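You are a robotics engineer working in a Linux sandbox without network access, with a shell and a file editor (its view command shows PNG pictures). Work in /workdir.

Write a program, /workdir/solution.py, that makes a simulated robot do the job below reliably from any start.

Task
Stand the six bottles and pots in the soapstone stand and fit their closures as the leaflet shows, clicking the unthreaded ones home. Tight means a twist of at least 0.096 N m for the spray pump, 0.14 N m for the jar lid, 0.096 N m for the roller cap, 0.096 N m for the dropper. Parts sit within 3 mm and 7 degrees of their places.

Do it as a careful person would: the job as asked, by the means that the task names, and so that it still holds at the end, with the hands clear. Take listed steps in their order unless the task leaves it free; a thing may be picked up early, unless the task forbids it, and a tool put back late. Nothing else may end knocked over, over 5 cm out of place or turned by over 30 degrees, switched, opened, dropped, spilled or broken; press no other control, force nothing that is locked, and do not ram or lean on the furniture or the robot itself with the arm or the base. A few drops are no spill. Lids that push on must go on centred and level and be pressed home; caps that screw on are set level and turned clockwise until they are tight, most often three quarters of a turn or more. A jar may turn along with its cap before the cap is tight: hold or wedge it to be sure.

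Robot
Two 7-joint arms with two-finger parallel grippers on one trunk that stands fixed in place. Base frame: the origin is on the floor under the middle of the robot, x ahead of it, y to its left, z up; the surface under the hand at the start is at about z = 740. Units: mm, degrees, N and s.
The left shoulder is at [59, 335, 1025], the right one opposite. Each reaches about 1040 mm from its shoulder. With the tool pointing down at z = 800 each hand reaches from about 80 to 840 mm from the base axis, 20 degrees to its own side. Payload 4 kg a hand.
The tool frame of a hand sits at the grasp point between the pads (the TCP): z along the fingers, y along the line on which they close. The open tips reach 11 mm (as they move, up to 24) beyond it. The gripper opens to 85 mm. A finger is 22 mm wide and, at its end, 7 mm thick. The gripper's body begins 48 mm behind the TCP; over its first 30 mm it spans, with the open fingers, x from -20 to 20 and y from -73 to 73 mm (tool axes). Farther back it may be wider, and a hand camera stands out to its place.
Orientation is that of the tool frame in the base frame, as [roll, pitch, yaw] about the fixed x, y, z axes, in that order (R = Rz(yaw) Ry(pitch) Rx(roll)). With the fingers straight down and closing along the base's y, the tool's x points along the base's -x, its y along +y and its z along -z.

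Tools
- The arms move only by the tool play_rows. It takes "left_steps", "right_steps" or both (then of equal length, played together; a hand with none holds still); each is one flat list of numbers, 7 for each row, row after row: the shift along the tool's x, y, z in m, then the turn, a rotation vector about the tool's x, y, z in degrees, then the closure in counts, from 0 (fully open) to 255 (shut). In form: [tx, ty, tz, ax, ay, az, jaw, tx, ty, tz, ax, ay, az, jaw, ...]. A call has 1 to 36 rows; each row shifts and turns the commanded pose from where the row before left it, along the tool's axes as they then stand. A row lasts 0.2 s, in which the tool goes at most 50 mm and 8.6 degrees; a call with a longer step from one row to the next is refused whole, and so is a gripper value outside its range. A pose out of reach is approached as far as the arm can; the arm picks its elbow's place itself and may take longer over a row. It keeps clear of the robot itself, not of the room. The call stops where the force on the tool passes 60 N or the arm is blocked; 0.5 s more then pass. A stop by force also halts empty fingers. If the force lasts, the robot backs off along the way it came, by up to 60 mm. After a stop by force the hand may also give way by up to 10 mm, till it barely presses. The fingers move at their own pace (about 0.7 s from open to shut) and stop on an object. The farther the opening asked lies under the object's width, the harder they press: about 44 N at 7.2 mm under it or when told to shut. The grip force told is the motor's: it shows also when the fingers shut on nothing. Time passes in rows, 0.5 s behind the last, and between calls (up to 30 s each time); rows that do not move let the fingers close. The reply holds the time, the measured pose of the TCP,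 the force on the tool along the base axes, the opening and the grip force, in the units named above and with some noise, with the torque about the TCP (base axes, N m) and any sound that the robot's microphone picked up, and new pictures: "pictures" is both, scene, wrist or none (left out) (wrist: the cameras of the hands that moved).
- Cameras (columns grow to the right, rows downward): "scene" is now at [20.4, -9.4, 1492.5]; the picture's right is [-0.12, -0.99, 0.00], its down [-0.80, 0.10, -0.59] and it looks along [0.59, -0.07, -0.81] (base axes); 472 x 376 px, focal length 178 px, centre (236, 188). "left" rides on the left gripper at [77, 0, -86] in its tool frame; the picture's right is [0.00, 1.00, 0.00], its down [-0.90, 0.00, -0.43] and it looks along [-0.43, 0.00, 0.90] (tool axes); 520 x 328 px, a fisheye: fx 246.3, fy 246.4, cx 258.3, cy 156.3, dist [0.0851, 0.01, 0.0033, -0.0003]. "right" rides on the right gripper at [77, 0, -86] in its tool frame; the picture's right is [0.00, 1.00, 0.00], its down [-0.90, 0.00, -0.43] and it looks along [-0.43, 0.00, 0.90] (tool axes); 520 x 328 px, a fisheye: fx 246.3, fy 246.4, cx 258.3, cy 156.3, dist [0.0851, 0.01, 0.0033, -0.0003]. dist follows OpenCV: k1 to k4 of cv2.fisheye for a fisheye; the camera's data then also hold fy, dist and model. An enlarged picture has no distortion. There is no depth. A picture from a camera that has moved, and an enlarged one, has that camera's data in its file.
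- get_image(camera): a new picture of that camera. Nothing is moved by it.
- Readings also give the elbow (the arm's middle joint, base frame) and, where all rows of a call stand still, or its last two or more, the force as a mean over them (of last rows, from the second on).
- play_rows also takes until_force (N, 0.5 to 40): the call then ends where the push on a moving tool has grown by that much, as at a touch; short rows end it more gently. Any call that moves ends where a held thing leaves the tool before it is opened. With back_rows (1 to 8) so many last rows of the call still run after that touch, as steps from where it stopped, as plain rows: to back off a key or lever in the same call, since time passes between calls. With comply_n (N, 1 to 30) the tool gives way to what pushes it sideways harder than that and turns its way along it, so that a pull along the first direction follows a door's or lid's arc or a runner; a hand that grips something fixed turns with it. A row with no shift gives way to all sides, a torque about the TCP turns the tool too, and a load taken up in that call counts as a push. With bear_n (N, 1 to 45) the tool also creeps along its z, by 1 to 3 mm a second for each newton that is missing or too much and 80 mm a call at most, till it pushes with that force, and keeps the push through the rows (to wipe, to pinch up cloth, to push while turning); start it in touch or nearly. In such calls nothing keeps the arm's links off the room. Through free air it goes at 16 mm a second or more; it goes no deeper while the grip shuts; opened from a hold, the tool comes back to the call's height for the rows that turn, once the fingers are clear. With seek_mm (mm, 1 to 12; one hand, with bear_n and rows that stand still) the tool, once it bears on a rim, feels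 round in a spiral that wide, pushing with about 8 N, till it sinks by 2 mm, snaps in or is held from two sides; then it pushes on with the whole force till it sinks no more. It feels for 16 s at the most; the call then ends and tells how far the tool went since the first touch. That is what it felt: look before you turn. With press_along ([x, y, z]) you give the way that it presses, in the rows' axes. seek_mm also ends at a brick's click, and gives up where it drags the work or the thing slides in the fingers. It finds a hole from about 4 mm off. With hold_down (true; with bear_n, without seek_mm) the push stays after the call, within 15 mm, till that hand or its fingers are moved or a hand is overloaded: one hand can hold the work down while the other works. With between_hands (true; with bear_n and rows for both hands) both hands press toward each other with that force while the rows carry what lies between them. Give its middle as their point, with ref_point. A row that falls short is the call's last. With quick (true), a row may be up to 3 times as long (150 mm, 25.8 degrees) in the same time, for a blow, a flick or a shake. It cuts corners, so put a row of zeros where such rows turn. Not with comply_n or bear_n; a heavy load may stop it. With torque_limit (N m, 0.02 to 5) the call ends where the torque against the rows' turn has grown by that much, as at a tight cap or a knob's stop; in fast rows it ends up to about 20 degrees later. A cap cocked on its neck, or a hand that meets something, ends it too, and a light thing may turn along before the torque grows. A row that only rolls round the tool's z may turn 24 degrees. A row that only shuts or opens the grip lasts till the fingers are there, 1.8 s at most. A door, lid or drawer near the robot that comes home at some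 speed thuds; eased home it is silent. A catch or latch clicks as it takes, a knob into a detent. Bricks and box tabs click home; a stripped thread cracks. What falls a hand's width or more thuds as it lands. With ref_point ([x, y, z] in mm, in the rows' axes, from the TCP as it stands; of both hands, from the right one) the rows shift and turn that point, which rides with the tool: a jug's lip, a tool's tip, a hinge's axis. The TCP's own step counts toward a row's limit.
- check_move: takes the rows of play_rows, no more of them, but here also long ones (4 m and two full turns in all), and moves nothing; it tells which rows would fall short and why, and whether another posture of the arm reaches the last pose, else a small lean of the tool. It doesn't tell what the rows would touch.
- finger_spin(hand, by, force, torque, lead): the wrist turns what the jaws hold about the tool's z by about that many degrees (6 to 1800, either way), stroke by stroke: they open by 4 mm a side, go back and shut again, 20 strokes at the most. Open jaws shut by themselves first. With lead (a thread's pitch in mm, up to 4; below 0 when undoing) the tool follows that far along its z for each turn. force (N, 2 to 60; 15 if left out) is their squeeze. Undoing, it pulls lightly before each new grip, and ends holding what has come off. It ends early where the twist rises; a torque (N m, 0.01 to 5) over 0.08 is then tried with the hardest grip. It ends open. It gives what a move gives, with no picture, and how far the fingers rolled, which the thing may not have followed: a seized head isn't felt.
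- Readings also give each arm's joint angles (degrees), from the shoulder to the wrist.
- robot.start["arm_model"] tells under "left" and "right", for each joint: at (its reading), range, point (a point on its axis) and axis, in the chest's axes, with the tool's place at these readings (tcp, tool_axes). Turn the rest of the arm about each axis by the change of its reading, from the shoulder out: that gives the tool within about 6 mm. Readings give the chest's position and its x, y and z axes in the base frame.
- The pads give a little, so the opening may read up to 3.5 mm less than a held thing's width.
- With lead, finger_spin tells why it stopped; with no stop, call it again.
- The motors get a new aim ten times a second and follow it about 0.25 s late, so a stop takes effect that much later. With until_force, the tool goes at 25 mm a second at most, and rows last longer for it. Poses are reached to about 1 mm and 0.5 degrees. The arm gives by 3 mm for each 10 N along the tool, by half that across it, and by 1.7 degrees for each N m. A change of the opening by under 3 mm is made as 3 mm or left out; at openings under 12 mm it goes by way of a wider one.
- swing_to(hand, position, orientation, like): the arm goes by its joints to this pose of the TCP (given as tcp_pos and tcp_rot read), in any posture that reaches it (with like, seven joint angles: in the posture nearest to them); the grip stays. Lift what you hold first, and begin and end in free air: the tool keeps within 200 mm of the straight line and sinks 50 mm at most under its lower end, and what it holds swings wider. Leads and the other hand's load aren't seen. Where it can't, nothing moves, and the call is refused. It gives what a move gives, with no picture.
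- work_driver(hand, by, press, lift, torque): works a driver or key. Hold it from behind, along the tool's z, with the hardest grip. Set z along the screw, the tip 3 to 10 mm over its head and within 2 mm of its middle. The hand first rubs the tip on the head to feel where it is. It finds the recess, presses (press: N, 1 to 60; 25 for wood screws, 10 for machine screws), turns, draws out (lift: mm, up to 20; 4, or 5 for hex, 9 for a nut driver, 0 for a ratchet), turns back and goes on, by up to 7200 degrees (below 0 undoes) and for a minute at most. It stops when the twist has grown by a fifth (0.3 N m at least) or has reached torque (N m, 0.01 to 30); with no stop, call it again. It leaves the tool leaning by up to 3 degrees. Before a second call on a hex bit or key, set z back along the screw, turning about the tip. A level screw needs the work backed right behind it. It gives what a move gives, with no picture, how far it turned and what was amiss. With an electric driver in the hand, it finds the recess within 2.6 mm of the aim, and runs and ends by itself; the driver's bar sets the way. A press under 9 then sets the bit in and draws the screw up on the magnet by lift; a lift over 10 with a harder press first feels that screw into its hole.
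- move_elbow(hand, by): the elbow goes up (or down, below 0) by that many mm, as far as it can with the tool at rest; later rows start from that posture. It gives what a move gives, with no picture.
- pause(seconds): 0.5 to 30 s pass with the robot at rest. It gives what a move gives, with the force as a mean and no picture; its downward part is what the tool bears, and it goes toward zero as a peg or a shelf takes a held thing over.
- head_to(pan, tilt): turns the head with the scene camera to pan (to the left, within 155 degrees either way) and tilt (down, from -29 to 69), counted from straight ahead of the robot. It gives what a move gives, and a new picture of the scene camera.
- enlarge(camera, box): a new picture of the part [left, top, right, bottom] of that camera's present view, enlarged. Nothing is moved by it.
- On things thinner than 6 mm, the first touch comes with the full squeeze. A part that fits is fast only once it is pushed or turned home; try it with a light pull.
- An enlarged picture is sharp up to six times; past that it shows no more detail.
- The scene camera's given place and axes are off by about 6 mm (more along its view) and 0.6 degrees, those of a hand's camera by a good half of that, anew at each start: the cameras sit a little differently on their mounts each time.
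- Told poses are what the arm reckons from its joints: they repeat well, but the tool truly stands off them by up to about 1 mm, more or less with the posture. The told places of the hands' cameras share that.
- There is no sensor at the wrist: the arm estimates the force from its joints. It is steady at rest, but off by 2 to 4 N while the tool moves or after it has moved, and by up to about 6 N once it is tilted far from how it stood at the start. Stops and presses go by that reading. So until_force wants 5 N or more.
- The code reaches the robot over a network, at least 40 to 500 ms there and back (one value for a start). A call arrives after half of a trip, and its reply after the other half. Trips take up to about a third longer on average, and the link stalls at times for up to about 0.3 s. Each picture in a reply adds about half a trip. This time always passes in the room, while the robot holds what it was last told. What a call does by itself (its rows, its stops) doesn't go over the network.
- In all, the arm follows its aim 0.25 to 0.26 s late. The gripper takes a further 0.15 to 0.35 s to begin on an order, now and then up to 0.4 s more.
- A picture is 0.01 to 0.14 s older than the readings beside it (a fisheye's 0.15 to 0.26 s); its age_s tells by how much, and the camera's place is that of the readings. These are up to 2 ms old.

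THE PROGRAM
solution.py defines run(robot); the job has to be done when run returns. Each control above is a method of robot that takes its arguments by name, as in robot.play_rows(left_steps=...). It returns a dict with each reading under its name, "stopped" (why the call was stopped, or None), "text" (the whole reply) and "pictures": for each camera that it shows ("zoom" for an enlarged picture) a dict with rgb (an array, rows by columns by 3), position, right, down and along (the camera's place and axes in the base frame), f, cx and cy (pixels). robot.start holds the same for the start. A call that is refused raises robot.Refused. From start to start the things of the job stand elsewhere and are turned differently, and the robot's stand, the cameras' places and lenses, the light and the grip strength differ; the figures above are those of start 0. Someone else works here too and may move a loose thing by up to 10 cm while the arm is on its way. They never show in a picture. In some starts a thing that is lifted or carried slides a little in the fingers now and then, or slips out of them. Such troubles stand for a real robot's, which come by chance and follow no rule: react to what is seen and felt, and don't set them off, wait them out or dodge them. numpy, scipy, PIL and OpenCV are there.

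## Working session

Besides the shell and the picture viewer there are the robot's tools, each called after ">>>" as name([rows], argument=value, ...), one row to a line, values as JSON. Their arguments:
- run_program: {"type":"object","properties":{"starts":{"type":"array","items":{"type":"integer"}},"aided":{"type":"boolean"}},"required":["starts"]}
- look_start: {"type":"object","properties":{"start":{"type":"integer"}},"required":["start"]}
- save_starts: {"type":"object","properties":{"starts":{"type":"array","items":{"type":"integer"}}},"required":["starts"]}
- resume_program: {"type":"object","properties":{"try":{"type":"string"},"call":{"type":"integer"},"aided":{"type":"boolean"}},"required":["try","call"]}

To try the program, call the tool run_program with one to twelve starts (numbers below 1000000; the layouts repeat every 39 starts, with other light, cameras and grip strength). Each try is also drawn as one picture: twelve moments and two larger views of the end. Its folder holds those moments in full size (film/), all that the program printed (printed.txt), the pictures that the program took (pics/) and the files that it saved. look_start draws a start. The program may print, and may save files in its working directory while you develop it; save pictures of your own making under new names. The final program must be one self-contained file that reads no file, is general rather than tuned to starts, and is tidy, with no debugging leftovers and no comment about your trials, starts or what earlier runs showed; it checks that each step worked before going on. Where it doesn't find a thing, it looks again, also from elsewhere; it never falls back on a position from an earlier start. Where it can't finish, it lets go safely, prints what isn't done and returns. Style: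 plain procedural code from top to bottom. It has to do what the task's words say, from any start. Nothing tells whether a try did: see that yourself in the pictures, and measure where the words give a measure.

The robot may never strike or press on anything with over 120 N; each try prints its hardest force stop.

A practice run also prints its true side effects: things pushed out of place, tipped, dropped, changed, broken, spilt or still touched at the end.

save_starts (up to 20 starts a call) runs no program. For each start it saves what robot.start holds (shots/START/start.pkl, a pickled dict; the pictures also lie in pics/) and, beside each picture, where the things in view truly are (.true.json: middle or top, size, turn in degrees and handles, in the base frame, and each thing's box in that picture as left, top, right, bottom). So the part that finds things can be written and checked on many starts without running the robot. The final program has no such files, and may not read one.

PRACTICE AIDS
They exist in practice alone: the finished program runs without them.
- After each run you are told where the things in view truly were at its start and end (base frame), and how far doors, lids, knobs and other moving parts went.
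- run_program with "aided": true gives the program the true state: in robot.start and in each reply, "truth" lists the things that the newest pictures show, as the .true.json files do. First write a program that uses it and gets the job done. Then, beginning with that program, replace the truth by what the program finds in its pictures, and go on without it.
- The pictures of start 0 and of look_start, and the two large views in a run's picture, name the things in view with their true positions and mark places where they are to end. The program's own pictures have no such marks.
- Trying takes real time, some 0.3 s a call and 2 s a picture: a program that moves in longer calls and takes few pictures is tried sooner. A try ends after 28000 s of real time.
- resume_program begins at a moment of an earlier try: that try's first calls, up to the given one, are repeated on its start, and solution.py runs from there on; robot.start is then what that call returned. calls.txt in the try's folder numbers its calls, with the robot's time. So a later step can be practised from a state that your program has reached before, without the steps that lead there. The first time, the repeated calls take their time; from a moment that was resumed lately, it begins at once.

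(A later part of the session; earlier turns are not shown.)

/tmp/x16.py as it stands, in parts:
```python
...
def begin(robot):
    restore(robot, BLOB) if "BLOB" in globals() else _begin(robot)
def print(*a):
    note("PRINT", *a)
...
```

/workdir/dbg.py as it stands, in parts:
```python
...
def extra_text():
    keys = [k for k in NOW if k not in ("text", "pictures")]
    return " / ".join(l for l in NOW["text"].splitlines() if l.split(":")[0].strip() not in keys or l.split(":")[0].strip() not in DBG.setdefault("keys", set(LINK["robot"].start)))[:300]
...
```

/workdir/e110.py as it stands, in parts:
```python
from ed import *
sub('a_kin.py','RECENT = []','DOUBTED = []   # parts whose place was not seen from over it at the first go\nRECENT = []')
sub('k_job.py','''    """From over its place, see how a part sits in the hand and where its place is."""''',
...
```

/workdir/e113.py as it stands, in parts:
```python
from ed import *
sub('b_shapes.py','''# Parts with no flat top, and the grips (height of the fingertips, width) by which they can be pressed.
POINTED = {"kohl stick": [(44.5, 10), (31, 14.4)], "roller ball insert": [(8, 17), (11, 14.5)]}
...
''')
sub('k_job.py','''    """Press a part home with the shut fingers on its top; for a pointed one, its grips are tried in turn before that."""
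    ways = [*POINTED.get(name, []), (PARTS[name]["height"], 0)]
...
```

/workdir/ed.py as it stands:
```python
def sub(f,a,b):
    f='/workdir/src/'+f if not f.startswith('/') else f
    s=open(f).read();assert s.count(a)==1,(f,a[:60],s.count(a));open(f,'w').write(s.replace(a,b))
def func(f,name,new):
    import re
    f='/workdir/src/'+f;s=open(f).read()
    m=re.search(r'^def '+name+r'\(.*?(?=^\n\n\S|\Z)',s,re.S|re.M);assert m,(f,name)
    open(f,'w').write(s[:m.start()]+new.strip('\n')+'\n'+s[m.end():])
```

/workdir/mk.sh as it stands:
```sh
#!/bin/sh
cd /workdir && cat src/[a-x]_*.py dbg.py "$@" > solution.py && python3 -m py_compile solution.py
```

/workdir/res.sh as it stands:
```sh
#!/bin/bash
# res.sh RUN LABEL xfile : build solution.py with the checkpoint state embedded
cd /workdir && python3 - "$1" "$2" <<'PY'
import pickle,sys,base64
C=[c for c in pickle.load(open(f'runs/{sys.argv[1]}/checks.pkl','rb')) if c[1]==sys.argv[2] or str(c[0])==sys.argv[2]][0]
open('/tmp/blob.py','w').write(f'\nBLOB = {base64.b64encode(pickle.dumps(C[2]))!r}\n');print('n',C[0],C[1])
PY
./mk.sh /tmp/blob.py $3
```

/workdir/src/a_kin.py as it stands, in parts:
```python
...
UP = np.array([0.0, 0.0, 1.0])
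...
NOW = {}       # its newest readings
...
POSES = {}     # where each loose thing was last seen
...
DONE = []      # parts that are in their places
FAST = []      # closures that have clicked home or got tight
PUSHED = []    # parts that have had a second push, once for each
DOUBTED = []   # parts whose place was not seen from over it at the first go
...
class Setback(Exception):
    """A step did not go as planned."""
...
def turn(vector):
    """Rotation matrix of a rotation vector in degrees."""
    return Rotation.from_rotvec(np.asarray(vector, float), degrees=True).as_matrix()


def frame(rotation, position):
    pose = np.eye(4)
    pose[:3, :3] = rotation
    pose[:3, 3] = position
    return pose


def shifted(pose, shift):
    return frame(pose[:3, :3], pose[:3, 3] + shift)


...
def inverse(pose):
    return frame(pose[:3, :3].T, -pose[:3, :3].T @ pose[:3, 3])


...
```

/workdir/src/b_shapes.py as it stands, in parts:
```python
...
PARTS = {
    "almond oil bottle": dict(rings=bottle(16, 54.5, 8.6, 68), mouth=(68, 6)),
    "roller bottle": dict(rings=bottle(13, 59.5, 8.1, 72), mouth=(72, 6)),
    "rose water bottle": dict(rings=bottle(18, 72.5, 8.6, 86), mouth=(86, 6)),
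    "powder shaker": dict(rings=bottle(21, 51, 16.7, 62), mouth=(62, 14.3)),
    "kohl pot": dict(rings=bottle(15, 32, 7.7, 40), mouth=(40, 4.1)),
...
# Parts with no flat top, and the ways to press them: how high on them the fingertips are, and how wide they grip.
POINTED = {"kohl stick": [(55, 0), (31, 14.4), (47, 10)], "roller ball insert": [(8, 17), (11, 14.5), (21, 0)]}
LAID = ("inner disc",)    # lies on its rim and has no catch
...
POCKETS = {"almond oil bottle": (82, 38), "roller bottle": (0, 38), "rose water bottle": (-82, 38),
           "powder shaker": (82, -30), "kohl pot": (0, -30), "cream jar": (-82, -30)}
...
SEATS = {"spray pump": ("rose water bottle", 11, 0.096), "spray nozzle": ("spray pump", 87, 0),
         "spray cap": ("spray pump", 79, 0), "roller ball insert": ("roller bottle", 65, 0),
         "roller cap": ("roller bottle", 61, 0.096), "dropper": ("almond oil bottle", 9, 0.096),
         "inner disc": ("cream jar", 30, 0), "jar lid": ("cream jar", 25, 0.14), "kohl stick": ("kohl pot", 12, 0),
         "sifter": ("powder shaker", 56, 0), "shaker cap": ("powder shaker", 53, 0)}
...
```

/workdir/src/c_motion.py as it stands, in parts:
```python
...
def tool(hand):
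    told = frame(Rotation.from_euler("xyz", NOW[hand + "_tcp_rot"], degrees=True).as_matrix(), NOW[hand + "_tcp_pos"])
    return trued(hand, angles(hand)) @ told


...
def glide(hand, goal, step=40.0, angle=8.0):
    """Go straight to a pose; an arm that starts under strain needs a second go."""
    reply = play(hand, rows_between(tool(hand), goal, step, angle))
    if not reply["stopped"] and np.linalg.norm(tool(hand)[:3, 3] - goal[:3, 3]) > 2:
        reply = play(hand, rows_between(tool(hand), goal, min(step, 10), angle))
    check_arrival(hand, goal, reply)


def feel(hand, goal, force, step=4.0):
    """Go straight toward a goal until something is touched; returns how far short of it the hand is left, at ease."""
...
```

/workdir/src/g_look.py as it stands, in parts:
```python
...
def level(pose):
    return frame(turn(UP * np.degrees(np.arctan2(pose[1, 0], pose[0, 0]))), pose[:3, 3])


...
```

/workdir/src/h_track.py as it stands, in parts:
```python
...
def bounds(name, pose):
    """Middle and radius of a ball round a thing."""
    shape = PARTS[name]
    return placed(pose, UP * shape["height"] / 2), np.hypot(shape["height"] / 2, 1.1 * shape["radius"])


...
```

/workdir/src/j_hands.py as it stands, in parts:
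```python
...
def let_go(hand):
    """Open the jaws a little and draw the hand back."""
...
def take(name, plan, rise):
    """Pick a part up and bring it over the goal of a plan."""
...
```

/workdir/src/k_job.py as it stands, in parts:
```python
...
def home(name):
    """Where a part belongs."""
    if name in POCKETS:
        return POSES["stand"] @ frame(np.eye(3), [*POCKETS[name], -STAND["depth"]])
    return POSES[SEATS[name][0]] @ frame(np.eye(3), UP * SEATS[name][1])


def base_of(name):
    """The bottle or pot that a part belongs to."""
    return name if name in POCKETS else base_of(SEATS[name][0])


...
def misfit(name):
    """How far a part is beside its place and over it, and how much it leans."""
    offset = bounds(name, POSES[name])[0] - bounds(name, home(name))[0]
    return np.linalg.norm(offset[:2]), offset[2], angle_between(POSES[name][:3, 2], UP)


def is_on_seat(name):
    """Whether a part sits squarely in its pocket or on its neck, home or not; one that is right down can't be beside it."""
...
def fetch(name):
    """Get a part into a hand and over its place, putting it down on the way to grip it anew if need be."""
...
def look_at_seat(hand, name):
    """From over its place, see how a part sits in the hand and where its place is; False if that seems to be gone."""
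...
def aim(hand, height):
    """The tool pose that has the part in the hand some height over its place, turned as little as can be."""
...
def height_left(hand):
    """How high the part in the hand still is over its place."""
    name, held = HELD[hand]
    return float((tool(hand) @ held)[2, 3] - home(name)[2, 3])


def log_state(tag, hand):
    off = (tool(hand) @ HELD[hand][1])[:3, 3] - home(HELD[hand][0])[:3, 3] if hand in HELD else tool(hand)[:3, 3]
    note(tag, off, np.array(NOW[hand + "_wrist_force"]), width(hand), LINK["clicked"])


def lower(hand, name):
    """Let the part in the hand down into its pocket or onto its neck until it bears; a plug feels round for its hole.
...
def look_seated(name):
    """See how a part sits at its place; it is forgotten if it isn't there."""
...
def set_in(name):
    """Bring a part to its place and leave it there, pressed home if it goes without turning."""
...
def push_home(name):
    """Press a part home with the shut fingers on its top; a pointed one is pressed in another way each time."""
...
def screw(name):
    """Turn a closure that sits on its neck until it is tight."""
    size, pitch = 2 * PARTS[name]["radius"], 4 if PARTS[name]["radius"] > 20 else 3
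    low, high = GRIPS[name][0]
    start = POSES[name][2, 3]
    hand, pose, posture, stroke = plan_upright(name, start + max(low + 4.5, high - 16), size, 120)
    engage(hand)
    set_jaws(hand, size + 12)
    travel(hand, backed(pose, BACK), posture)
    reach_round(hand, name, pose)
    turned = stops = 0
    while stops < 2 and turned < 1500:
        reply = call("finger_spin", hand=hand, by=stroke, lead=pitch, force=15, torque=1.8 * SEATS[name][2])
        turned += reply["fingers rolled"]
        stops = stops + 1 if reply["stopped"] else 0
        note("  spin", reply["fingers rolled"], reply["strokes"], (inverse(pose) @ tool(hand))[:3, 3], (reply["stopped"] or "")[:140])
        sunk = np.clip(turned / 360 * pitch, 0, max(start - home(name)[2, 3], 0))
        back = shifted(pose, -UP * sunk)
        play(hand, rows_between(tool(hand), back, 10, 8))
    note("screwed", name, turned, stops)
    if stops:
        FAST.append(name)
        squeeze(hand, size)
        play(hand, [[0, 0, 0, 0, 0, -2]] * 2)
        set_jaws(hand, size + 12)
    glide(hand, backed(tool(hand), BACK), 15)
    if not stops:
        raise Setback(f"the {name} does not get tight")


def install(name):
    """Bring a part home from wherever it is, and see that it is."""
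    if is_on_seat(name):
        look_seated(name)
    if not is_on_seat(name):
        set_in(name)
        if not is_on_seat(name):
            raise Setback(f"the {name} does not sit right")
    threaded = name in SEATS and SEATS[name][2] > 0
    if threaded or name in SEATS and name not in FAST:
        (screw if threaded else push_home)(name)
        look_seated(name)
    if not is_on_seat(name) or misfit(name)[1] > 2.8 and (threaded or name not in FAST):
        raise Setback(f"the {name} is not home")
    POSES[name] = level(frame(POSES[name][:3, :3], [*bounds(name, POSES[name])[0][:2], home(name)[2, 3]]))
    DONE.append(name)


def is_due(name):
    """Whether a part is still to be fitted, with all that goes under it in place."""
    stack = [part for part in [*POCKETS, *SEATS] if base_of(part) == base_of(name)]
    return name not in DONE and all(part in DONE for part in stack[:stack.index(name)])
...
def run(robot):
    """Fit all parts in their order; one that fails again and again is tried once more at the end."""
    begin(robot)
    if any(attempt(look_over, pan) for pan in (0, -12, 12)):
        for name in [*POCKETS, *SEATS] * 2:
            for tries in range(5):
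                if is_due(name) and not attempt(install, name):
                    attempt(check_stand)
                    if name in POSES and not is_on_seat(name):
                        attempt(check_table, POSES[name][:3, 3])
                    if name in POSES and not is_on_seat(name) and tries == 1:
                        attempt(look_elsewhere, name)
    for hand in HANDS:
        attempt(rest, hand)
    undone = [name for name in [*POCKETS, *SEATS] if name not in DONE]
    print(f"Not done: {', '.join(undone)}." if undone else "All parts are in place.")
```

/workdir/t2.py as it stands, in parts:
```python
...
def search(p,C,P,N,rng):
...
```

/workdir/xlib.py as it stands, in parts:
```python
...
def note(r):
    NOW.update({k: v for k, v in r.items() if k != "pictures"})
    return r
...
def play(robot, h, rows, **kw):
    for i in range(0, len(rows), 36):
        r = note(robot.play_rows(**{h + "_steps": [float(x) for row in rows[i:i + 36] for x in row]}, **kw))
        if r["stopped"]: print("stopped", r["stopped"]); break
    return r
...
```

>>> run_program(starts=[60,66,69,1033,1040])

```text
start 60: the program ran to its end; ended at 625 s after 368 calls; force stops 0; side effects: none; picture: runs/046_start60/film.png
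truly, at the start (base frame, mm): soapstone stand middle [586.0, -80.0, 751.0], turned -149.0 degrees; rose water bottle middle [716.0, 234.0, 793.0], turned 11.0 degrees; roller bottle middle [518.0, 361.0, 786.0], turned -128.0 degrees; almond oil bottle middle [638.0, -482.0, 784.0], turned 175.0 degrees; cream jar middle [787.0, 208.0, 767.0], turned -44.0 degrees; kohl pot middle [724.0, -338.0, 770.0], turned -84.0 degrees; powder shaker middle [531.0, -400.0, 781.0], turned 43.0 degrees; inner disc middle [614.0, 261.0, 757.0], turned 53.0 degrees; spray pump middle [729.0, 292.0, 762.0], turned 101.0 degrees; spray nozzle middle [808.0, 364.0, 757.0], turned -132.0 degrees; spray cap middle [779.0, -23.0, 753.0], turned -54.0 degrees; jar lid middle [736.0, 127.0, 762.0], turned -2.0 degrees; roller ball insert middle [474.0, 316.0, 748.0], turned 145.0 degrees; roller cap middle [471.0, 244.0, 752.0], turned 85.0 degrees; dropper middle [679.0, -396.0, 763.0], turned -79.0 degrees; sifter middle [464.0, -408.0, 747.0], turned -4.0 degrees
truly, at the end (base frame, mm): soapstone stand middle [586.0, -80.0, 751.0], turned -149.0 degrees; rose water bottle middle [716.0, 234.0, 793.0], turned 11.0 degrees; roller bottle middle [518.0, 361.0, 786.0], turned -128.0 degrees; almond oil bottle middle [638.0, -482.0, 784.0], turned 175.0 degrees; cream jar middle [787.0, 208.0, 767.0], turned -44.0 degrees; kohl pot middle [570.0, -53.0, 770.0], turned -149.0 degrees; powder shaker middle [531.0, -400.0, 781.0], turned 43.0 degrees; inner disc middle [614.0, 261.0, 757.0], turned 53.0 degrees; spray pump middle [729.0, 292.0, 762.0], turned 101.0 degrees; spray nozzle middle [808.0, 364.0, 757.0], turned -132.0 degrees; spray cap middle [779.0, -23.0, 753.0],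 turned -54.0 degrees; jar lid middle [736.0, 127.0, 762.0], turned -2.0 degrees; roller ball insert middle [474.0, 316.0, 748.0], turned 145.0 degrees; roller cap middle [471.0, 244.0, 752.0], turned 85.0 degrees; dropper middle [680.0, -395.0, 763.0], turned -60.0 degrees; sifter middle [464.0, -408.0, 747.0], turned -4.0 degrees
0 True [ 0.5  -0.06  0.76]

start 66: the program ran to its end; ended at 605 s after 364 calls; force stops 0; side effects: none; picture: runs/046_start66/film.png
truly, at the start (base frame, mm): soapstone stand middle [566.0, -111.0, 751.0], turned 50.0 degrees; rose water bottle middle [780.0, 252.0, 793.0], turned -29.0 degrees; roller bottle middle [485.0, 235.0, 776.0], turned 133.0 degrees; almond oil bottle middle [688.0, -524.0, 784.0], turned 38.0 degrees; cream jar middle [651.0, 314.0, 767.0], turned 114.0 degrees; kohl pot middle [847.0, -363.0, 755.0], turned -63.0 degrees; powder shaker middle [586.0, -472.0, 781.0], turned 87.0 degrees; inner disc middle [717.0, 130.0, 757.0], turned 154.0 degrees; spray pump middle [674.0, 240.0, 762.0], turned 124.0 degrees; spray nozzle middle [798.0, 181.0, 757.0], turned -51.0 degrees; spray cap middle [766.0, -120.0, 753.0], turned -86.0 degrees; jar lid middle [788.0, 59.0, 762.0], turned 93.0 degrees; roller ball insert middle [592.0, 221.0, 758.0], turned 47.0 degrees; roller cap middle [488.0, 188.0, 752.0], turned -160.0 degrees; dropper middle [781.0, -451.0, 762.0], turned 30.0 degrees; sifter middle [520.0, -435.0, 757.0], turned 135.0 degrees
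truly, at the end (base frame, mm): soapstone stand middle [566.0, -111.0, 751.0], turned 50.0 degrees; rose water bottle middle [780.0, 252.0, 793.0], turned -29.0 degrees; roller bottle middle [485.0, 235.0, 776.0], turned 133.0 degrees; almond oil bottle middle [688.0, -524.0, 784.0], turned 38.0 degrees; cream jar middle [651.0, 314.0, 767.0], turned 114.0 degrees; kohl pot middle [590.0, -131.0, 770.0], turned 50.0 degrees; powder shaker middle [586.0, -472.0, 781.0], turned 87.0 degrees; inner disc middle [717.0, 130.0, 757.0], turned 154.0 degrees; spray pump middle [674.0, 240.0, 762.0], turned 124.0 degrees; spray nozzle middle [798.0, 181.0, 757.0], turned -51.0 degrees; spray cap middle [766.0, -120.0, 753.0], turned -86.0 degrees; jar lid middle [788.0, 59.0, 762.0], turned 93.0 degrees; roller ball insert middle [592.0, 221.0, 758.0], turned 47.0 degrees; roller cap middle [488.0, 188.0, 752.0], turned -160.0 degrees; dropper middle [781.0, -451.0, 762.0], turned -50.0 degrees; sifter middle [520.0, -435.0, 757.0], turned 135.0 degrees
0 True [ 0.27 -0.02  0.56]

start 69: the program ran to its end; ended at 729 s after 393 calls; force stops 0; side effects: none; picture: runs/046_start69/film.png
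truly, at the start (base frame, mm): soapstone stand middle [584.0, -67.0, 751.0], turned 41.0 degrees; rose water bottle middle [711.0, 365.0, 793.0], turned -47.0 degrees; roller bottle middle [472.0, 232.0, 776.0], turned 145.0 degrees; almond oil bottle middle [631.0, -400.0, 784.0], turned -67.0 degrees; cream jar middle [635.0, 331.0, 767.0], turned 92.0 degrees; kohl pot middle [776.0, -302.0, 770.0], turned 6.0 degrees; powder shaker middle [459.0, -514.0, 761.0], turned -11.0 degrees; inner disc middle [705.0, 252.0, 757.0], turned 122.0 degrees; spray pump middle [809.0, 207.0, 752.0], turned 159.0 degrees; spray nozzle middle [602.0, 161.0, 757.0], turned -134.0 degrees; spray cap middle [706.0, 157.0, 763.0], turned 34.0 degrees; jar lid middle [771.0, 31.0, 752.0], turned -70.0 degrees; roller ball insert middle [493.0, 323.0, 748.0], turned -2.0 degrees; roller cap middle [556.0, 196.0, 762.0], turned 94.0 degrees; dropper middle [710.0, -402.0, 763.0], turned -9.0 degrees; sifter middle [576.0, -488.0, 757.0], turned -89.0 degrees
truly, at the end (base frame, mm): soapstone stand middle [584.0, -67.0, 751.0], turned 41.0 degrees; rose water bottle middle [711.0, 365.0, 793.0], turned -47.0 degrees; roller bottle middle [472.0, 232.0, 776.0], turned 145.0 degrees; almond oil bottle middle [631.0, -400.0, 784.0], turned -67.0 degrees; cream jar middle [635.0, 331.0, 767.0], turned 92.0 degrees; kohl pot middle [605.0, -90.0, 770.0], turned 41.0 degrees; powder shaker middle [459.0, -514.0, 761.0], turned -11.0 degrees; inner disc middle [705.0, 252.0, 757.0], turned 122.0 degrees; spray pump middle [809.0, 207.0, 752.0], turned 159.0 degrees; spray nozzle middle [602.0, 161.0, 757.0], turned -134.0 degrees; jar lid middle [771.0, 31.0, 752.0], turned -70.0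 degrees; roller ball insert middle [493.0, 323.0, 748.0], turned -2.0 degrees; roller cap middle [556.0, 196.0, 762.0], turned 94.0 degrees; dropper middle [710.0, -403.0, 763.0], turned -28.0 degrees; sifter middle [576.0, -488.0, 757.0], turned -89.0 degrees; shaker cap middle [479.0, -323.0, 751.0], turned -129.0 degrees
0 True [ 0.23 -0.04  0.17]

start 1033: the program ran to its end; ended at 665 s after 372 calls; force stops 0; side effects: none; picture: runs/046_start1033/film.png
truly, at the start (base frame, mm): soapstone stand middle [671.0, -120.0, 751.0], turned -103.0 degrees; rose water bottle middle [690.0, 306.0, 793.0], turned -67.0 degrees; roller bottle middle [487.0, 298.0, 786.0], turned 54.0 degrees; almond oil bottle middle [754.0, -450.0, 784.0], turned -107.0 degrees; cream jar middle [597.0, 246.0, 767.0], turned 179.0 degrees; kohl pot middle [646.0, -433.0, 770.0], turned -16.0 degrees; powder shaker middle [547.0, -370.0, 781.0], turned 132.0 degrees; inner disc middle [768.0, 188.0, 754.0], turned -77.0 degrees; spray pump middle [580.0, 322.0, 762.0], turned 39.0 degrees; spray nozzle middle [710.0, 182.0, 757.0], turned 32.0 degrees; spray cap middle [706.0, 35.0, 753.0], turned 0.0 degrees; jar lid middle [613.0, 100.0, 762.0], turned -90.0 degrees; roller ball insert middle [539.0, 160.0, 758.0], turned 92.0 degrees; roller cap middle [417.0, 202.0, 752.0], turned -152.0 degrees; dropper middle [662.0, -493.0, 762.0], turned -137.0 degrees; sifter middle [419.0, -418.0, 747.0], turned 135.0 degrees
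truly, at the end (base frame, mm): soapstone stand middle [671.0, -120.0, 751.0], turned -103.0 degrees; rose water bottle middle [690.0, 306.0, 793.0], turned -67.0 degrees; roller bottle middle [487.0, 298.0, 786.0], turned 54.0 degrees; almond oil bottle middle [754.0, -450.0, 784.0], turned -107.0 degrees; cream jar middle [597.0, 246.0, 767.0], turned 179.0 degrees; kohl pot middle [642.0, -113.0, 770.0], turned -103.0 degrees; powder shaker middle [547.0, -370.0, 781.0], turned 132.0 degrees; inner disc middle [768.0, 188.0, 754.0], turned -77.0 degrees; spray pump middle [580.0, 322.0, 762.0], turned 39.0 degrees; spray nozzle middle [710.0, 182.0, 757.0], turned 32.0 degrees; spray cap middle [706.0, 35.0, 753.0], turned 0.0 degrees; jar lid middle [613.0, 100.0, 762.0], turned -90.0 degrees; roller ball insert middle [539.0, 160.0, 758.0], turned 92.0 degrees; roller cap middle [417.0, 202.0, 752.0], turned -152.0 degrees; dropper middle [662.0, -493.0, 763.0], turned -136.0 degrees; sifter middle [419.0, -418.0, 747.0], turned 135.0 degrees
0 True [ 0.12 -0.22  0.27]

start 1040: the program ran to its end; ended at 603 s after 337 calls; force stops 0; side effects: none; picture: runs/046_start1040/film.png
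truly, at the start (base frame, mm): soapstone stand middle [549.0, -91.0, 751.0], turned 89.0 degrees; rose water bottle middle [756.0, 301.0, 793.0], turned 44.0 degrees; roller bottle middle [526.0, 253.0, 786.0], turned 8.0 degrees; almond oil bottle middle [670.0, -511.0, 784.0], turned -82.0 degrees; cream jar middle [601.0, 265.0, 767.0], turned -151.0 degrees; kohl pot middle [684.0, -373.0, 770.0], turned -153.0 degrees; powder shaker middle [439.0, -433.0, 775.0], turned 13.0 degrees; inner disc middle [598.0, 176.0, 757.0], turned 146.0 degrees; spray pump middle [566.0, 389.0, 753.0], turned -92.0 degrees; spray nozzle middle [678.0, 141.0, 757.0], turned -164.0 degrees; spray cap middle [590.0, 107.0, 763.0], turned -101.0 degrees; jar lid middle [691.0, -23.0, 752.0], turned 23.0 degrees; roller ball insert middle [427.0, 146.0, 748.0], turned 57.0 degrees; roller cap middle [483.0, 173.0, 762.0], turned -48.0 degrees; dropper middle [574.0, -403.0, 762.0], turned -106.0 degrees; sifter middle [428.0, -535.0, 747.0], turned 78.0 degrees
truly, at the end (base frame, mm): soapstone stand middle [549.0, -91.0, 751.0], turned 89.0 degrees; rose water bottle middle [756.0, 301.0, 793.0], turned 44.0 degrees; roller bottle middle [526.0, 253.0, 786.0], turned 8.0 degrees; almond oil bottle middle [670.0, -511.0, 784.0], turned -82.0 degrees; cream jar middle [601.0, 265.0, 767.0], turned -151.0 degrees; kohl pot middle [580.0, -92.0, 770.0], turned 88.0 degrees; powder shaker middle [439.0, -433.0, 775.0], turned 13.0 degrees; inner disc middle [598.0, 176.0, 757.0], turned 146.0 degrees; spray pump middle [566.0, 389.0, 753.0], turned -92.0 degrees; spray nozzle middle [678.0, 141.0, 757.0], turned -164.0 degrees; spray cap middle [590.0, 107.0, 763.0], turned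 -101.0 degrees; jar lid middle [691.0, -23.0, 752.0], turned 23.0 degrees; roller ball insert middle [427.0, 146.0, 748.0], turned 57.0 degrees; roller cap middle [483.0, 173.0, 762.0], turned -48.0 degrees; dropper middle [574.0, -403.0, 762.0], turned -106.0 degrees; sifter middle [428.0, -535.0, 747.0], turned 78.0 degrees
0 True [ 0.12 -0.05  1.05]
```

```bash
cd /workdir && cp final_a.py solution.py; for d in runs/046_*; do echo "== $d"; sed -n '/CHECKPOINT push0/,$p' $d/notes.txt | grep -e press -e heard -e PRINT -e seated | cut -d' ' -f4- | cut -c1-100; done
```

```text
== runs/046_start1033
  press 9 [ 0.3  0.4 -0.4] [-2.7 -1.1  8.9] False
  press 15 [ 1.   0.3 -0.9] [-3.7 -0.9 13.5] False
  press 22 [ 0.8 -0.2 -1.3] [-1.9 -0.8 19.5] False
  press 30 [ 1.29 -0.1  -1.71] [-2.8 -1.1 28.4] False
   heard: snap
  press 38 [-0.81 -0.61 -2.11] [-3.  -2.4 36.3] True
  press 31 [-0.61 -0.51 -2.01] [-3.4 -2.6 31.7] True
  press 21 [-0.5 -0.5 -1.9] [-2.5 -1.7 21.9] True
  press 12 [-0.5 -0.4 -1.7] [-2.2 -1.  13.2] True
  press 5 [-0.4 -0.2 -1.5] [-1.9 -0.7  6.1] True
seated kohl stick 0.51 (0.12 -0.22 0.27) 
== runs/046_start1040
  press 9 [ 0.2  0.2 -0.4] [ 0.4 -0.5  8.7] False
  press 15 [ 0.5  0.8 -0.7] [ 0.  -0.8 14.6] False
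  press 22 [ 1.2  0.7 -1.1] [ 0.5  0.  21. ] False
   heard: snap
  press 30 [ 0.   0.2 -2.1] [-1.2  0.7 28.8] True
  press 21 [-0.3  0.2 -2. ] [-0.8 -0.4 21.6] True
  press 12 [-0.5  0.1 -1.8] [ 0.5  0.3 12.7] True
  press 5 [-0.7 -0.1 -1.6] [1.4 0.3 6.1] True
seated kohl stick 0.50 (0.12 -0.05 1.05) 
== runs/046_start60
  press 9 [ 0.6  0.7 -0.3] [-3.9 -0.8  8.6] False
  press 15 [ 0.8  0.6 -0.5] [-4.5 -2.  15.7] False
  press 22 [ 0.4   0.29 -0.81] [-1.   0.  19.9] False
   heard: snap
  press 30 [-0.49 -0.01 -1.81] [-2.8 -0.5 30. ] True
  press 21 [-0.49 -0.31 -1.61] [-1.2  0.1 20.4] True
  press 12 [-0.1  0.1 -1.4] [-2.1 -0.6 13.4] True
  press 5 [-0.3 -0.3 -1.2] [0.2 0.6 3.1] True
seated kohl stick 0.49 (0.50 -0.06 0.76) 
== runs/046_start66
  press 9 [ 0.5  0.1 -0.4] [-0.1  1.   8.3] False
  press 15 [ 1.3  0.6 -0.3] [-0.6  0.3 13.4] False
  press 22 [ 1.1  1.  -1.3] [ 0.6  0.6 20.4] False
   heard: snap
  press 30 [-0.8 -0.2 -1.8] [ 0.4 -0.1 27.6] True
  press 21 [-0.4 -0.3 -1.6] [-0.4 -0.1 21.7] True
  press 12 [-0.3 -0.3 -1.5] [-0.9 -0.1 13.9] True
  press 5 [-0.3 -0.3 -1.2] [-0.2  0.3  5.6] True
seated kohl stick 0.49 (0.27 -0.02 0.56) 
== runs/046_start69
  press 9 [ 0.8 -0.5 -0.5] [-2.1  0.6  9.3] False
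  press 15 [ 0.4 -0.4 -0.7] [-0.8  1.5 13.2] False
  press 22 [ 0.8 -0.  -1. ] [-2.4  0.4 20.6] False
   heard: snap
  press 30 [ 0.29  0.1  -2.  ] [-0.9  0.2 26. ] True
  press 21 [ 0.2  0.2 -1.9] [-1.9 -1.7 22.2] True
  press 12 [ 0.2  0.  -1.7] [-2.4 -1.4 13.2] True
  press 5 [-0.2  0.2 -1.5] [-1.7 -1.5  6.5] True
seated kohl stick 0.49 (0.23 -0.04 0.17) 
```

```bash
cd /workdir && cat > e114.py <<'EOF'
from ed import *
sub('b_shapes.py','[(55, 0), (31, 14.4), (47, 10)]','[(55, 0), (46, 10), (31, 14.4)]')
sub('a_kin.py','PUSHED = []    # parts that have had a second push, once for each','PUSHED = []    # parts that have been pushed again after being set in, once for each push')
sub('k_job.py','''        play(hand, [[0, 0, 0, 0, 0, -2]] * 2)
''','''        play(hand, [[0, 0, 0, 0, 0, -27 / PARTS[base_of(name)]["radius"]]] * 2)
''')
sub('k_job.py','''    """Turn a closure that sits on its neck until it is tight."""''','''    """Turn a closure that sits on its neck until it is tight, then turn its bottle back square in the pocket's play."""''')
func('k_job.py','install','''
def install(name):
    """Bring a part home from wherever it is, and see that it is."""
    if is_on_seat(name):
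        look_seated(name)
    if not is_on_seat(name):
        set_in(name)
        if not is_on_seat(name):
            raise Setback(f"the {name} does not sit right")
    threaded = name in SEATS and SEATS[name][2] > 0
    if threaded or name in SEATS and name not in FAST:
        (screw if threaded else push_home)(name)
        look_seated(name)
    while wants_click(name) and is_on_seat(name) and PUSHED.count(name) < 5:
        push_home(name)
        look_seated(name)
    if not is_on_seat(name) or misfit(name)[1] > 2.8 and (threaded or name not in FAST):
        raise Setback(f"the {name} is not home")
    POSES[name] = level(frame(POSES[name][:3, :3], [*bounds(name, POSES[name])[0][:2], home(name)[2, 3]]))
    DONE.append(name)
''')
sub('k_job.py','''def install(name):''','''def wants_click(name):
    """Whether a closure has a catch that has not been heard to take."""
    return name in SEATS and not SEATS[name][2] and name not in [*FAST, *LAID]


def install(name):''')
sub('k_job.py','''    undone = [name for name in [*POCKETS, *SEATS] if name not in DONE]
''','''    undone = [name + " (no click heard)" * (name in DONE) for name in [*POCKETS, *SEATS] if name not in DONE or wants_click(name)]
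''')
EOF
python3 e114.py; f=runs/042_start1033/notes.txt; awk '$1>=270 && $1<=340' $f | cut -c1-150; echo ....; awk '$1>=655 && $1<=676' $f | cut -c1-150; echo ....; awk '$1>=1150 && $1<=1200' $f | cut -c1-150; awk '$1>=1184 && $1<=1192' runs/042_start1033/trace.txt | cut -c1-220
```

```text
272 507s v92 hold rose water bottle 0.52 0.52 [ 0.02 -0.1   0.4 ] [ 0.01 -0.17  0.  ] 36.00
278 520s v93 hold rose water bottle 0.45 0.45 [-0.07  0.33  0.12] [0.3  0.26 0.06] 36.00
278 520s v93 seat rose water bottle (0.61 0.15) [ 0.72 -0.6   0.  ] [-0.  0. -0.]
280 525s v93 down [-0.05  0.76 10.75] [0.6 1.6 0.4] 36.00 False
283 527s v94 hold rose water bottle 0.47 0.47 [-0.15  0.18  0.05] [ 0.17 -0.13  0.03] 36.00
283 527s v94 seat rose water bottle (0.71 0.12) [-0.24  0.08  0.  ] [0.   0.   0.02]
285 532s v94 down [ 0.2  -0.85 11.15] [-1.1  0.6  1.7] 36.00 False
288 535s v95 hold rose water bottle 0.46 0.46 [0.   0.29 0.13] [0.28 0.26 0.07] 36.00
288 535s v95 seat rose water bottle (0.73 0.13) [ 0.3  -0.15 -0.  ] [-0.    0.    0.02]
290 540s v95 down [-2.33  0.7   4.54] [0.2 2.7 0.9] 36.00 False
290 540s v95 CHECKPOINT down rose water bottle
304 563s v98 seated rose water bottle -0.35 (1.45 10.96 1.73) 0.03
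304 563s v98 SETBACK rose water bottle the rose water bottle is not in its place
304 563s v98 PRINT Setback: the rose water bottle is not in its place.
313 579s v101 stand 0.65 <[ 670.6 -119.5  762.9] t0.0> <[ 671.5 -120.2  763.3] t0.0>
313 579s v101 CHECKPOINT begin rose water bottle
326 597s v105 inspect rose water bottle -0.04 <[715.7 -28.8 781.2] t90.0> (-0.36 -0.04)
....
666 1296s v178 inspect spray nozzle 0.74 <[709.6 182.7 749.6] t0.0> (0.74 0.74)
666 1296s v178 plan spray nozzle l c6.1 w15 pl13 pick20 put20 tipz7 None
670 1305s v179 last look spray nozzle 0.52 [ 0.08  0.2  -0.  ] [-0.01 -0.02 -0.  ]
671 1309s v179 arrive [ 0.09 -0.01  0.94] [ 0.14 -0.08 -0.42]
674 1315s v179 SETBACK spray nozzle the jaws closed to 0 mm on 15 mm
674 1315s v179 PRINT Setback: the jaws closed to 0 mm on 15 mm.
....
1154 2378s v280   stack [-0.25  0.95 -0.  ]
1154 2378s v280 seated dropper 0.53 (0.11 -0.02 0.23) 
1154 2378s v280 CHECKPOINT begin inner disc
1170 2411s v284 inspect inner disc 0.76 <[764.1 187.9 748.9] t31.4> (0.76 0.76)
1170 2411s v284 plan inner disc None l c6.0 w12 pl13 pick9 put40 tipz11
1176 2424s v285 last look inner disc 0.72 [-0.03  0.04  0.28] [ 0.01 -0.07 -0.01]
1177 2427s v285 arrive [-0.04 -0.03 -0.85] [ 0.05  0.2  -0.05]
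1178 2429s v285 grip inner disc 11.60 12.00 43.80 (1.30 -0.20 6.30)
1182 2433s v286 hold inner disc 0.35 0.35 [-0.58  0.03 -0.11] [-0.01  0.05 -0.  ] 12.00
1185 2441s v286 REFUSED [ 17.4  32.5  -0.8  75.2 -57.1  28.8  38.9] [ 26.09  19.6    1.22 101.43 -88.68  -1.39  61.35] (left)
1190 2454s v286    heard: thud
1190 2454s v286 SETBACK inner disc the inner disc met something on its way
1190 2454s v286 PRINT Setback: the inner disc met something on its way.
1184 2438.5 swin l  [ 773.3   65.9 1048. ] F[-0.2  0.2  2.3] w12.0/0 g43.8 J[ 10.  45.  -1.  50. -28.  59.  18.]  
1185 2441.0 swin l  [ 742.8  -25.1 1125.1] F[0.6 2.2 1.2] w12.0/0 g43.6 J[ 17.  32.  -1.  75. -57.  29.  39.]  
1186 2443.0 swin l  [ 719.8   -4.6 1129.1] F[-0.3  2.   2.5] w12.0/0 g43.7 J[ 21.  26.  -1.  88. -73.  13.  50.]  
1187 2444.7 swin l  [ 675.4   50.3 1100.2] F[ 1.7 -0.5  3. ] w12.0/0 g44.2 J[ 27.  20.   2. 102. -79.  -1.  51.] LIKE[ 26.  20.   1. 101. -89.  -1.  61.] 
1188 2446.9 swin l  [ 599.2  134.3 1046.8] F[0.4 1.2 0.9] w12.0/0 g43.8 J[  28.   13.   -0.  114. -104.  -17.   72.]  
1189 2448.8 swin l  [483.1 234.1 986. ] F[0.6 1.5 2.6] w12.0/0 g43.7 J[  28.    7.   -4.  127. -117.  -33.   82.]  
1190 2454.4 play l {'until_force': 16} [546.3 232.3 880.9] F[0.6 2.1 2.3] w0.0/0 g33.8 J[ 31.  27.   5. 127. -78. -23.  42.]  heard: thud / stopped in row 25 (left hand): the held thing left the tool; the commanded pose 
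1192 2459.5 play l {'until_force': 15} [546.8 232.1 941.7] F[0.1 2.  2.8] w0.0/0 g33.5 J[  30.   18.    4.  123. -105.  -25.   72.]  
```

```bash
cd /workdir && cat > t119.py <<'EOF'
import glob,re,collections,sys
C=collections.Counter();S=collections.Counter()
for d in sorted(glob.glob('runs/0*')):
    if int(d[5:8])<int(sys.argv[1]): continue
    try: L=open(d+'/notes.txt').read().splitlines()
    except: continue
    cur=None;ev=[]
    def flush():
        if ev:
            C[cur]+=1
            if len(ev)>1: print(d[5:],cur,' | '.join(ev))
        ev.clear()
    for l in L:
        m=re.search(r'CHECKPOINT begin (.*)',l)
        if m: flush();cur=m[1]
        m=re.search(r'v\d+ (down|sought) \[(.*?)\]',l)
        if m: ev.append(m[1][0]+' '+','.join('%.1f'%float(x) for x in m[2].split()))
        m=re.search(r'PRINT Setback: (.*)',l)
        if m: S[re.sub(r'\[.*|\d+|left|right|; the comm.*','',m[1].replace(cur or '#','X'))]+=1
    flush()
print(sum(C.values()))
for k,v in S.most_common(): print(v,k)
EOF
python3 t119.py 24
```

```text
024_start19 rose water bottle d -0.6,0.2,8.5 | d -0.4,0.2,10.7 | d -0.6,-0.3,0.1
024_start28 roller bottle d 0.1,-0.6,8.3 | d 0.2,-0.2,-0.0
024_start29 cream jar d -0.3,0.6,10.1 | d -0.4,-0.6,-0.5
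024_start31 cream jar d 0.4,0.3,11.0 | d -0.3,0.6,0.8
024_start37 almond oil bottle d 0.9,-0.2,19.8 | d 0.5,-0.1,19.7 | d -0.2,0.6,19.5
024_start37 roller bottle d 0.1,0.2,11.9 | d 0.1,0.7,0.7
024_start37 cream jar d 0.4,-0.2,8.7 | d 0.3,-1.0,0.2
024_start38 kohl pot d -0.5,0.2,10.6 | d -0.3,0.1,-0.6
025_start6 roller ball insert d 2.1,2.2,5.7 | s 2.4,4.1,5.6 | d 2.6,1.9,5.5 | s 5.0,3.4,5.7 | d 2.3,2.0,5.9 | s 2.4,4.7,5.8
025_start9 kohl pot d 0.7,0.2,10.7 | d 0.5,0.2,-0.6
026_start42 almond oil bottle d 0.2,0.2,8.5 | d -0.7,-0.1,-0.2
026_start49 roller ball insert d 0.2,0.4,6.5 | s 1.1,-3.6,2.2
026_start59 roller ball insert d 1.4,-0.0,5.5 | s -3.1,1.6,6.4 | d 0.4,0.3,5.6 | s 5.5,-1.8,6.0 | d 0.3,-0.5,5.5 | s -3.2,-3.9,5.8
026_start61 powder shaker d 0.8,-0.2,10.8 | d 0.4,-0.6,-0.1
026_start61 roller ball insert d 0.8,0.3,5.3 | s -4.0,-2.0,6.0 | d 0.5,0.4,5.0 | s -5.0,-2.2,6.1 | d 1.4,0.2,4.8 | s 3.8,-4.0,5.0
026_start61 roller cap d 0.9,-0.6,13.3 | d -0.1,-0.9,4.4
026_start63 roller bottle d 0.5,0.2,11.6 | d -0.2,0.6,1.3
026_start63 kohl pot d 0.1,0.4,7.4 | d 0.5,0.7,-0.8
026_start63 cream jar d -0.1,-0.4,11.8 | d -0.1,-0.5,11.4 | d -0.3,-0.2,1.5
026_start63 roller ball insert d 0.3,0.3,5.7 | s -4.2,3.1,6.4 | d -0.1,0.4,0.5
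026_start63 jar lid d -0.4,-0.8,11.7 | d 0.3,0.1,19.4 | d -0.3,0.1,18.9
026_start63 jar lid d -0.9,-0.3,19.4 | d -0.5,-0.8,19.1 | d -0.5,-2.5,14.6
026_start63 jar lid d 0.1,-0.1,20.3 | d 0.1,-0.1,20.1 | d 0.5,-0.7,19.5
026_start65 roller bottle d 0.3,0.0,9.7 | d 1.1,-0.1,0.2
026_start68 kohl pot d 0.3,0.0,7.9 | d 0.3,0.4,-0.6
026_start68 cream jar d -0.8,-0.3,10.4 | d -0.4,-0.4,10.1 | d -1.0,0.1,9.0
026_start70 almond oil bottle d 0.3,-0.0,10.3 | d 0.2,-0.2,-0.2
026_start76 rose water bottle d 0.2,-0.1,8.7 | d -0.5,-0.9,0.3
026_start77 kohl pot d -0.7,-0.1,7.9 | d -0.6,0.9,-1.0
027_start85 dropper d -0.4,0.5,60.9 | d 0.6,0.0,6.6
027_start89 almond oil bottle d 0.4,-0.2,8.3 | d -0.0,0.4,-0.4
027_start95 almond oil bottle d 0.1,-0.1,8.0 | d 0.3,-0.1,-0.4
027_start96 spray cap d 0.8,0.5,13.3 | d 0.7,0.9,13.2 | d 0.4,-0.1,13.2
029_start116 rose water bottle d -0.7,0.2,10.2 | d -0.8,-0.4,10.1 | d -0.9,-0.4,-0.9
030_start155 kohl pot d -0.2,0.2,9.5 | d -0.2,0.6,-0.2
030_start40 dropper d 0.6,-0.5,13.0 | s -0.4,-0.3,6.8
030_start47 roller bottle d 0.2,-0.0,10.1 | d 0.2,-0.0,-0.3
030_start47 rose water bottle d 0.3,-0.5,10.2 | d 0.3,-0.4,10.3 | d 1.1,-0.2,-0.2
030_start53 almond oil bottle d 0.5,-0.5,8.0 | d 0.6,0.5,1.2
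030_start53 cream jar d -0.7,-0.2,10.3 | d -0.4,0.2,-0.4
030_start69 roller ball insert d -0.1,-0.9,6.5 | s 4.9,-0.1,1.6
031_start118 almond oil bottle d 0.2,-0.6,7.9 | d 0.9,0.5,-0.5
031_start194 kohl pot d -0.1,0.4,8.5 | d -0.2,-0.1,-0.7
031_start54 rose water bottle d 0.1,0.4,8.2 | d 0.8,0.1,-0.6
031_start62 almond oil bottle d 0.1,0.4,7.6 | d 0.2,0.3,0.2
031_start62 powder shaker d -0.1,-0.0,6.9 | d 0.5,0.2,-1.0
031_start67 kohl pot d -0.0,-0.3,10.4 | d 0.1,-0.1,-0.2
031_start71 cream jar d 0.1,-0.7,9.1 | d 0.1,0.6,-0.8
042_start1030 kohl pot d 0.6,-0.3,7.9 | d -0.7,-0.8,-0.7
042_start1033 rose water bottle d -0.1,0.8,10.8 | d 0.2,-0.8,11.2 | d -2.3,0.7,4.5
042_start1033 rose water bottle d -0.5,0.3,10.3 | d -0.6,0.4,-0.5
042_start1034 kohl pot d 0.4,0.5,10.4 | d 0.2,-0.3,-0.6
042_start1035 roller bottle d -0.7,-0.1,10.8 | d -0.3,0.6,0.0
042_start1035 rose water bottle d 0.0,0.8,10.5 | d -0.5,-0.0,-0.5
042_start1039 rose water bottle d 0.8,0.5,10.6 | d -0.6,0.3,-0.6
042_start1040 cream jar d 0.1,0.6,7.7 | d 0.3,-0.6,-1.0
045_start1040 kohl pot d 0.4,0.7,8.5 | d -0.5,-0.4,-0.1
046_start1033 kohl pot d 0.6,0.4,8.3 | d 0.7,-0.2,-0.0
046_start60 kohl pot d 0.2,-0.7,6.9 | d 0.1,0.2,7.0 | d -0.0,-0.6,6.4
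1237
28 the X is nowhere to be seen.
21 the  hand did not get there: stopped in row  ( hand): the held thing  the tool
21 there is no way to grip the X.
18 the X is not where it was.
10 the X does not go in.
7 the  hand did not get there: stopped ( hand): the held thing  the tool
5 the fingers met something on the way to the X.
5 the jaws closed to  mm on  mm.
4 the X is not in its place.
3 the X does not sit .
2 the X has slipped out.
1 error.
1 the X turns out to be in its place.
1 the place of the X is not where it was.
1 the X met something on its way.
```

```bash
cd /workdir && cat > /tmp/x18.py <<'EOF'
def run(robot):
    begin(robot)
    for name in ("almond oil bottle", "rose water bottle", "cream jar", "kohl pot"):
        hand = fetch(name)
        for k, (dx, dy, yaw) in enumerate(((1.5, 0, 0), (0, -2.2, 0), (-1.8, 1.8, 0), (1, 1, 2.5), (3.2, 0.5, 0))):
            look_at_seat(hand, name)
            def goal(h):
                g = aim(hand, h)
                p = frame(np.eye(3), home(name)[:3, 3])
                return shifted(p @ frame(turn(UP * yaw), [0, 0, 0]) @ inverse(p) @ g, [dx, dy, 0])
            feel(hand, goal(18), 14, 5)
            feel(hand, goal(-5), 7, 1.5)
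            log_state(f"{name[:5]} {dx},{dy},{yaw} down", hand)
            if height_left(hand) > 5.5:
                t = NOW["time_s"]
                play(hand, [np.zeros(6)] * 2, bear_n=8, press_along=(-tool(hand)[2, :3]).tolist(), seek_mm=4)
                note("  seek", round(NOW["time_s"] - t), extra_text()[:150])
                log_state("  sought", hand)
            glide(hand, shifted(tool(hand), UP * (30 - height_left(hand))), 5)
        look_at_seat(hand, name)
        lower(hand, name); let_go(hand); look_seated(name); DONE.append(name)
EOF
cat x5.py /tmp/x18.py > /tmp/x16.py; ./res.sh 042_start1029 "begin almond oil bottle" /tmp/x16.py
```

```text
n 152 begin almond oil bottle
```

>>> resume_program(try="042_start1029", call=152)

```text
start 1029: the program crashed; ended at 263 s after 44 calls; force stops 0; side effects: set oil is still touched; picture: runs/047_start1029/film.png
truly, at the start (base frame, mm): soapstone stand middle [522.0, -101.0, 751.0], turned 162.0 degrees; rose water bottle middle [676.0, 305.0, 793.0], turned -33.0 degrees; roller bottle middle [441.0, 229.0, 776.0], turned -22.0 degrees; almond oil bottle middle [575.0, -479.0, 784.0], turned -26.0 degrees; cream jar middle [639.0, 190.0, 767.0], turned 1.0 degrees; kohl pot middle [645.0, -432.0, 770.0], turned 174.0 degrees; powder shaker middle [510.0, -540.0, 781.0], turned 79.0 degrees; inner disc middle [766.0, 286.0, 755.0], turned -64.0 degrees; spray pump middle [571.0, 218.0, 762.0], turned 104.0 degrees; spray nozzle middle [674.0, 255.0, 757.0], turned -53.0 degrees; spray cap middle [727.0, -45.0, 753.0], turned 100.0 degrees; jar lid middle [739.0, -170.0, 752.0], turned 116.0 degrees; roller ball insert middle [516.0, 355.0, 748.0], turned 72.0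 degrees; roller cap middle [474.0, 275.0, 762.0], turned -180.0 degrees; dropper middle [565.0, -397.0, 763.0], turned -114.0 degrees; sifter middle [456.0, -455.0, 753.0], turned -99.0 degrees
truly, at the end (base frame, mm): soapstone stand middle [522.0, -101.0, 751.0], turned 162.0 degrees; rose water bottle middle [676.0, 305.0, 793.0], turned -33.0 degrees; roller bottle middle [441.0, 229.0, 776.0], turned -22.0 degrees; almond oil bottle middle [433.0, -110.0, 795.0], turned 161.0 degrees; cream jar middle [639.0, 190.0, 767.0], turned 1.0 degrees; kohl pot middle [645.0, -432.0, 770.0], turned 174.0 degrees; powder shaker middle [510.0, -540.0, 781.0], turned 79.0 degrees; inner disc middle [766.0, 286.0, 755.0], turned -64.0 degrees; spray pump middle [571.0, 218.0, 762.0], turned 104.0 degrees; spray nozzle middle [674.0, 255.0, 757.0], turned -53.0 degrees; spray cap middle [727.0, -45.0, 753.0], turned 100.0 degrees; roller ball insert middle [516.0, 355.0, 748.0], turned 72.0 degrees; roller cap middle [474.0, 275.0, 762.0], turned -180.0 degrees; dropper middle [565.0, -397.0, 763.0], turned -114.0 degrees; sifter middle [456.0, -455.0, 753.0], turned -99.0 degrees; shaker cap middle [451.0, -322.0, 757.0], turned 152.0 degrees
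Traceback (most recent call last):
  File "solution.py", line 2909, in run
    log_state(f"{name[:5]} {dx},{dy},{yaw} down", hand)
    ~~~~~~~~~^^^^^^^^^^^^^^^^^^^^^^^^^^^^^^^^^^^^^^^^^^
  File "solution.py", line 2555, in log_state
    note(tag, off, np.array(NOW[hand + "_wrist_force"]), width(hand), LINK["clicked"])
                                                                      ~~~~^^^^^^^^^^^
KeyError: 'clicked'
```

```bash
cd /workdir && cp final_a.py solution.py; grep -e " down " -e seek -e sought -e " hold " -e "seated" runs/047_start1029/notes.txt | cut -d' ' -f4- | sed 's/  */ /g; s/hold [a-z ]*/hold /; s/ False//' | cut -c1-150
```

```text
hold 0.34 0.34 [ 0.18 0.01 -0.01] [0.02 0.12 0.01] 32.00
hold 0.29 0.29 [ 0.27 0. -0.11] [-0.03 0.07 0.02] 32.00
```

```bash
cd /workdir && sed -i 's/^    begin(robot)/    begin(robot); LINK["clicked"] = False/' /tmp/x18.py; cat x5.py /tmp/x18.py > /tmp/x16.py; ./res.sh 042_start1029 "begin almond oil bottle" /tmp/x16.py
```

```text
n 152 begin almond oil bottle
```

>>> resume_program(try="042_start1029", call=152)

```text
start 1029: the program crashed; ended at 322 s after 84 calls; force stops 0; side effects: none; picture: runs/048_start1029/film.png
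truly, at the start (base frame, mm): soapstone stand middle [522.0, -101.0, 751.0], turned 162.0 degrees; rose water bottle middle [676.0, 305.0, 793.0], turned -33.0 degrees; roller bottle middle [441.0, 229.0, 776.0], turned -22.0 degrees; almond oil bottle middle [575.0, -479.0, 784.0], turned -26.0 degrees; cream jar middle [639.0, 190.0, 767.0], turned 1.0 degrees; kohl pot middle [645.0, -432.0, 770.0], turned 174.0 degrees; powder shaker middle [510.0, -540.0, 781.0], turned 79.0 degrees; inner disc middle [766.0, 286.0, 755.0], turned -64.0 degrees; spray pump middle [571.0, 218.0, 762.0], turned 104.0 degrees; spray nozzle middle [674.0, 255.0, 757.0], turned -53.0 degrees; spray cap middle [727.0, -45.0, 753.0], turned 100.0 degrees; jar lid middle [739.0, -170.0, 752.0], turned 116.0 degrees; roller ball insert middle [516.0, 355.0, 748.0], turned 72.0 degrees; roller cap middle [474.0, 275.0, 762.0], turned -180.0 degrees; dropper middle [565.0, -397.0, 763.0], turned -114.0 degrees; sifter middle [456.0, -455.0, 753.0], turned -99.0 degrees
truly, at the end (base frame, mm): soapstone stand middle [522.0, -101.0, 751.0], turned 162.0 degrees; rose water bottle middle [676.0, 305.0, 793.0], turned -33.0 degrees; roller bottle middle [441.0, 229.0, 776.0], turned -22.0 degrees; almond oil bottle middle [445.0, -114.0, 779.0], turned 162.0 degrees; cream jar middle [639.0, 190.0, 767.0], turned 1.0 degrees; kohl pot middle [645.0, -432.0, 770.0], turned 174.0 degrees; powder shaker middle [510.0, -540.0, 781.0], turned 79.0 degrees; inner disc middle [766.0, 286.0, 755.0], turned -64.0 degrees; spray pump middle [571.0, 218.0, 762.0], turned 104.0 degrees; spray nozzle middle [674.0, 255.0, 757.0], turned -53.0 degrees; jar lid middle [739.0, -170.0, 752.0],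 turned 116.0 degrees; roller ball insert middle [516.0, 355.0, 748.0], turned 72.0 degrees; roller cap middle [474.0, 275.0, 762.0], turned -180.0 degrees; dropper middle [565.0, -397.0, 763.0], turned -114.0 degrees; sifter middle [456.0, -455.0, 753.0], turned -99.0 degrees; shaker cap middle [451.0, -322.0, 757.0], turned 152.0 degrees
Traceback (most recent call last):
  File "solution.py", line 2917, in run
    lower(hand, name); let_go(hand); look_seated(name); DONE.append(name)
                                     ~~~~~~~~~~~^^^^^^
  File "solution.py", line 2888, in look_seated
    try: _look_seated(name)
         ~~~~~~~~~~~~^^^^^^
  File "solution.py", line 2640, in look_seated
    raise Setback(f"the {name} is not in its place")
<run_path>.Setback: the almond oil bottle is not in its place
```

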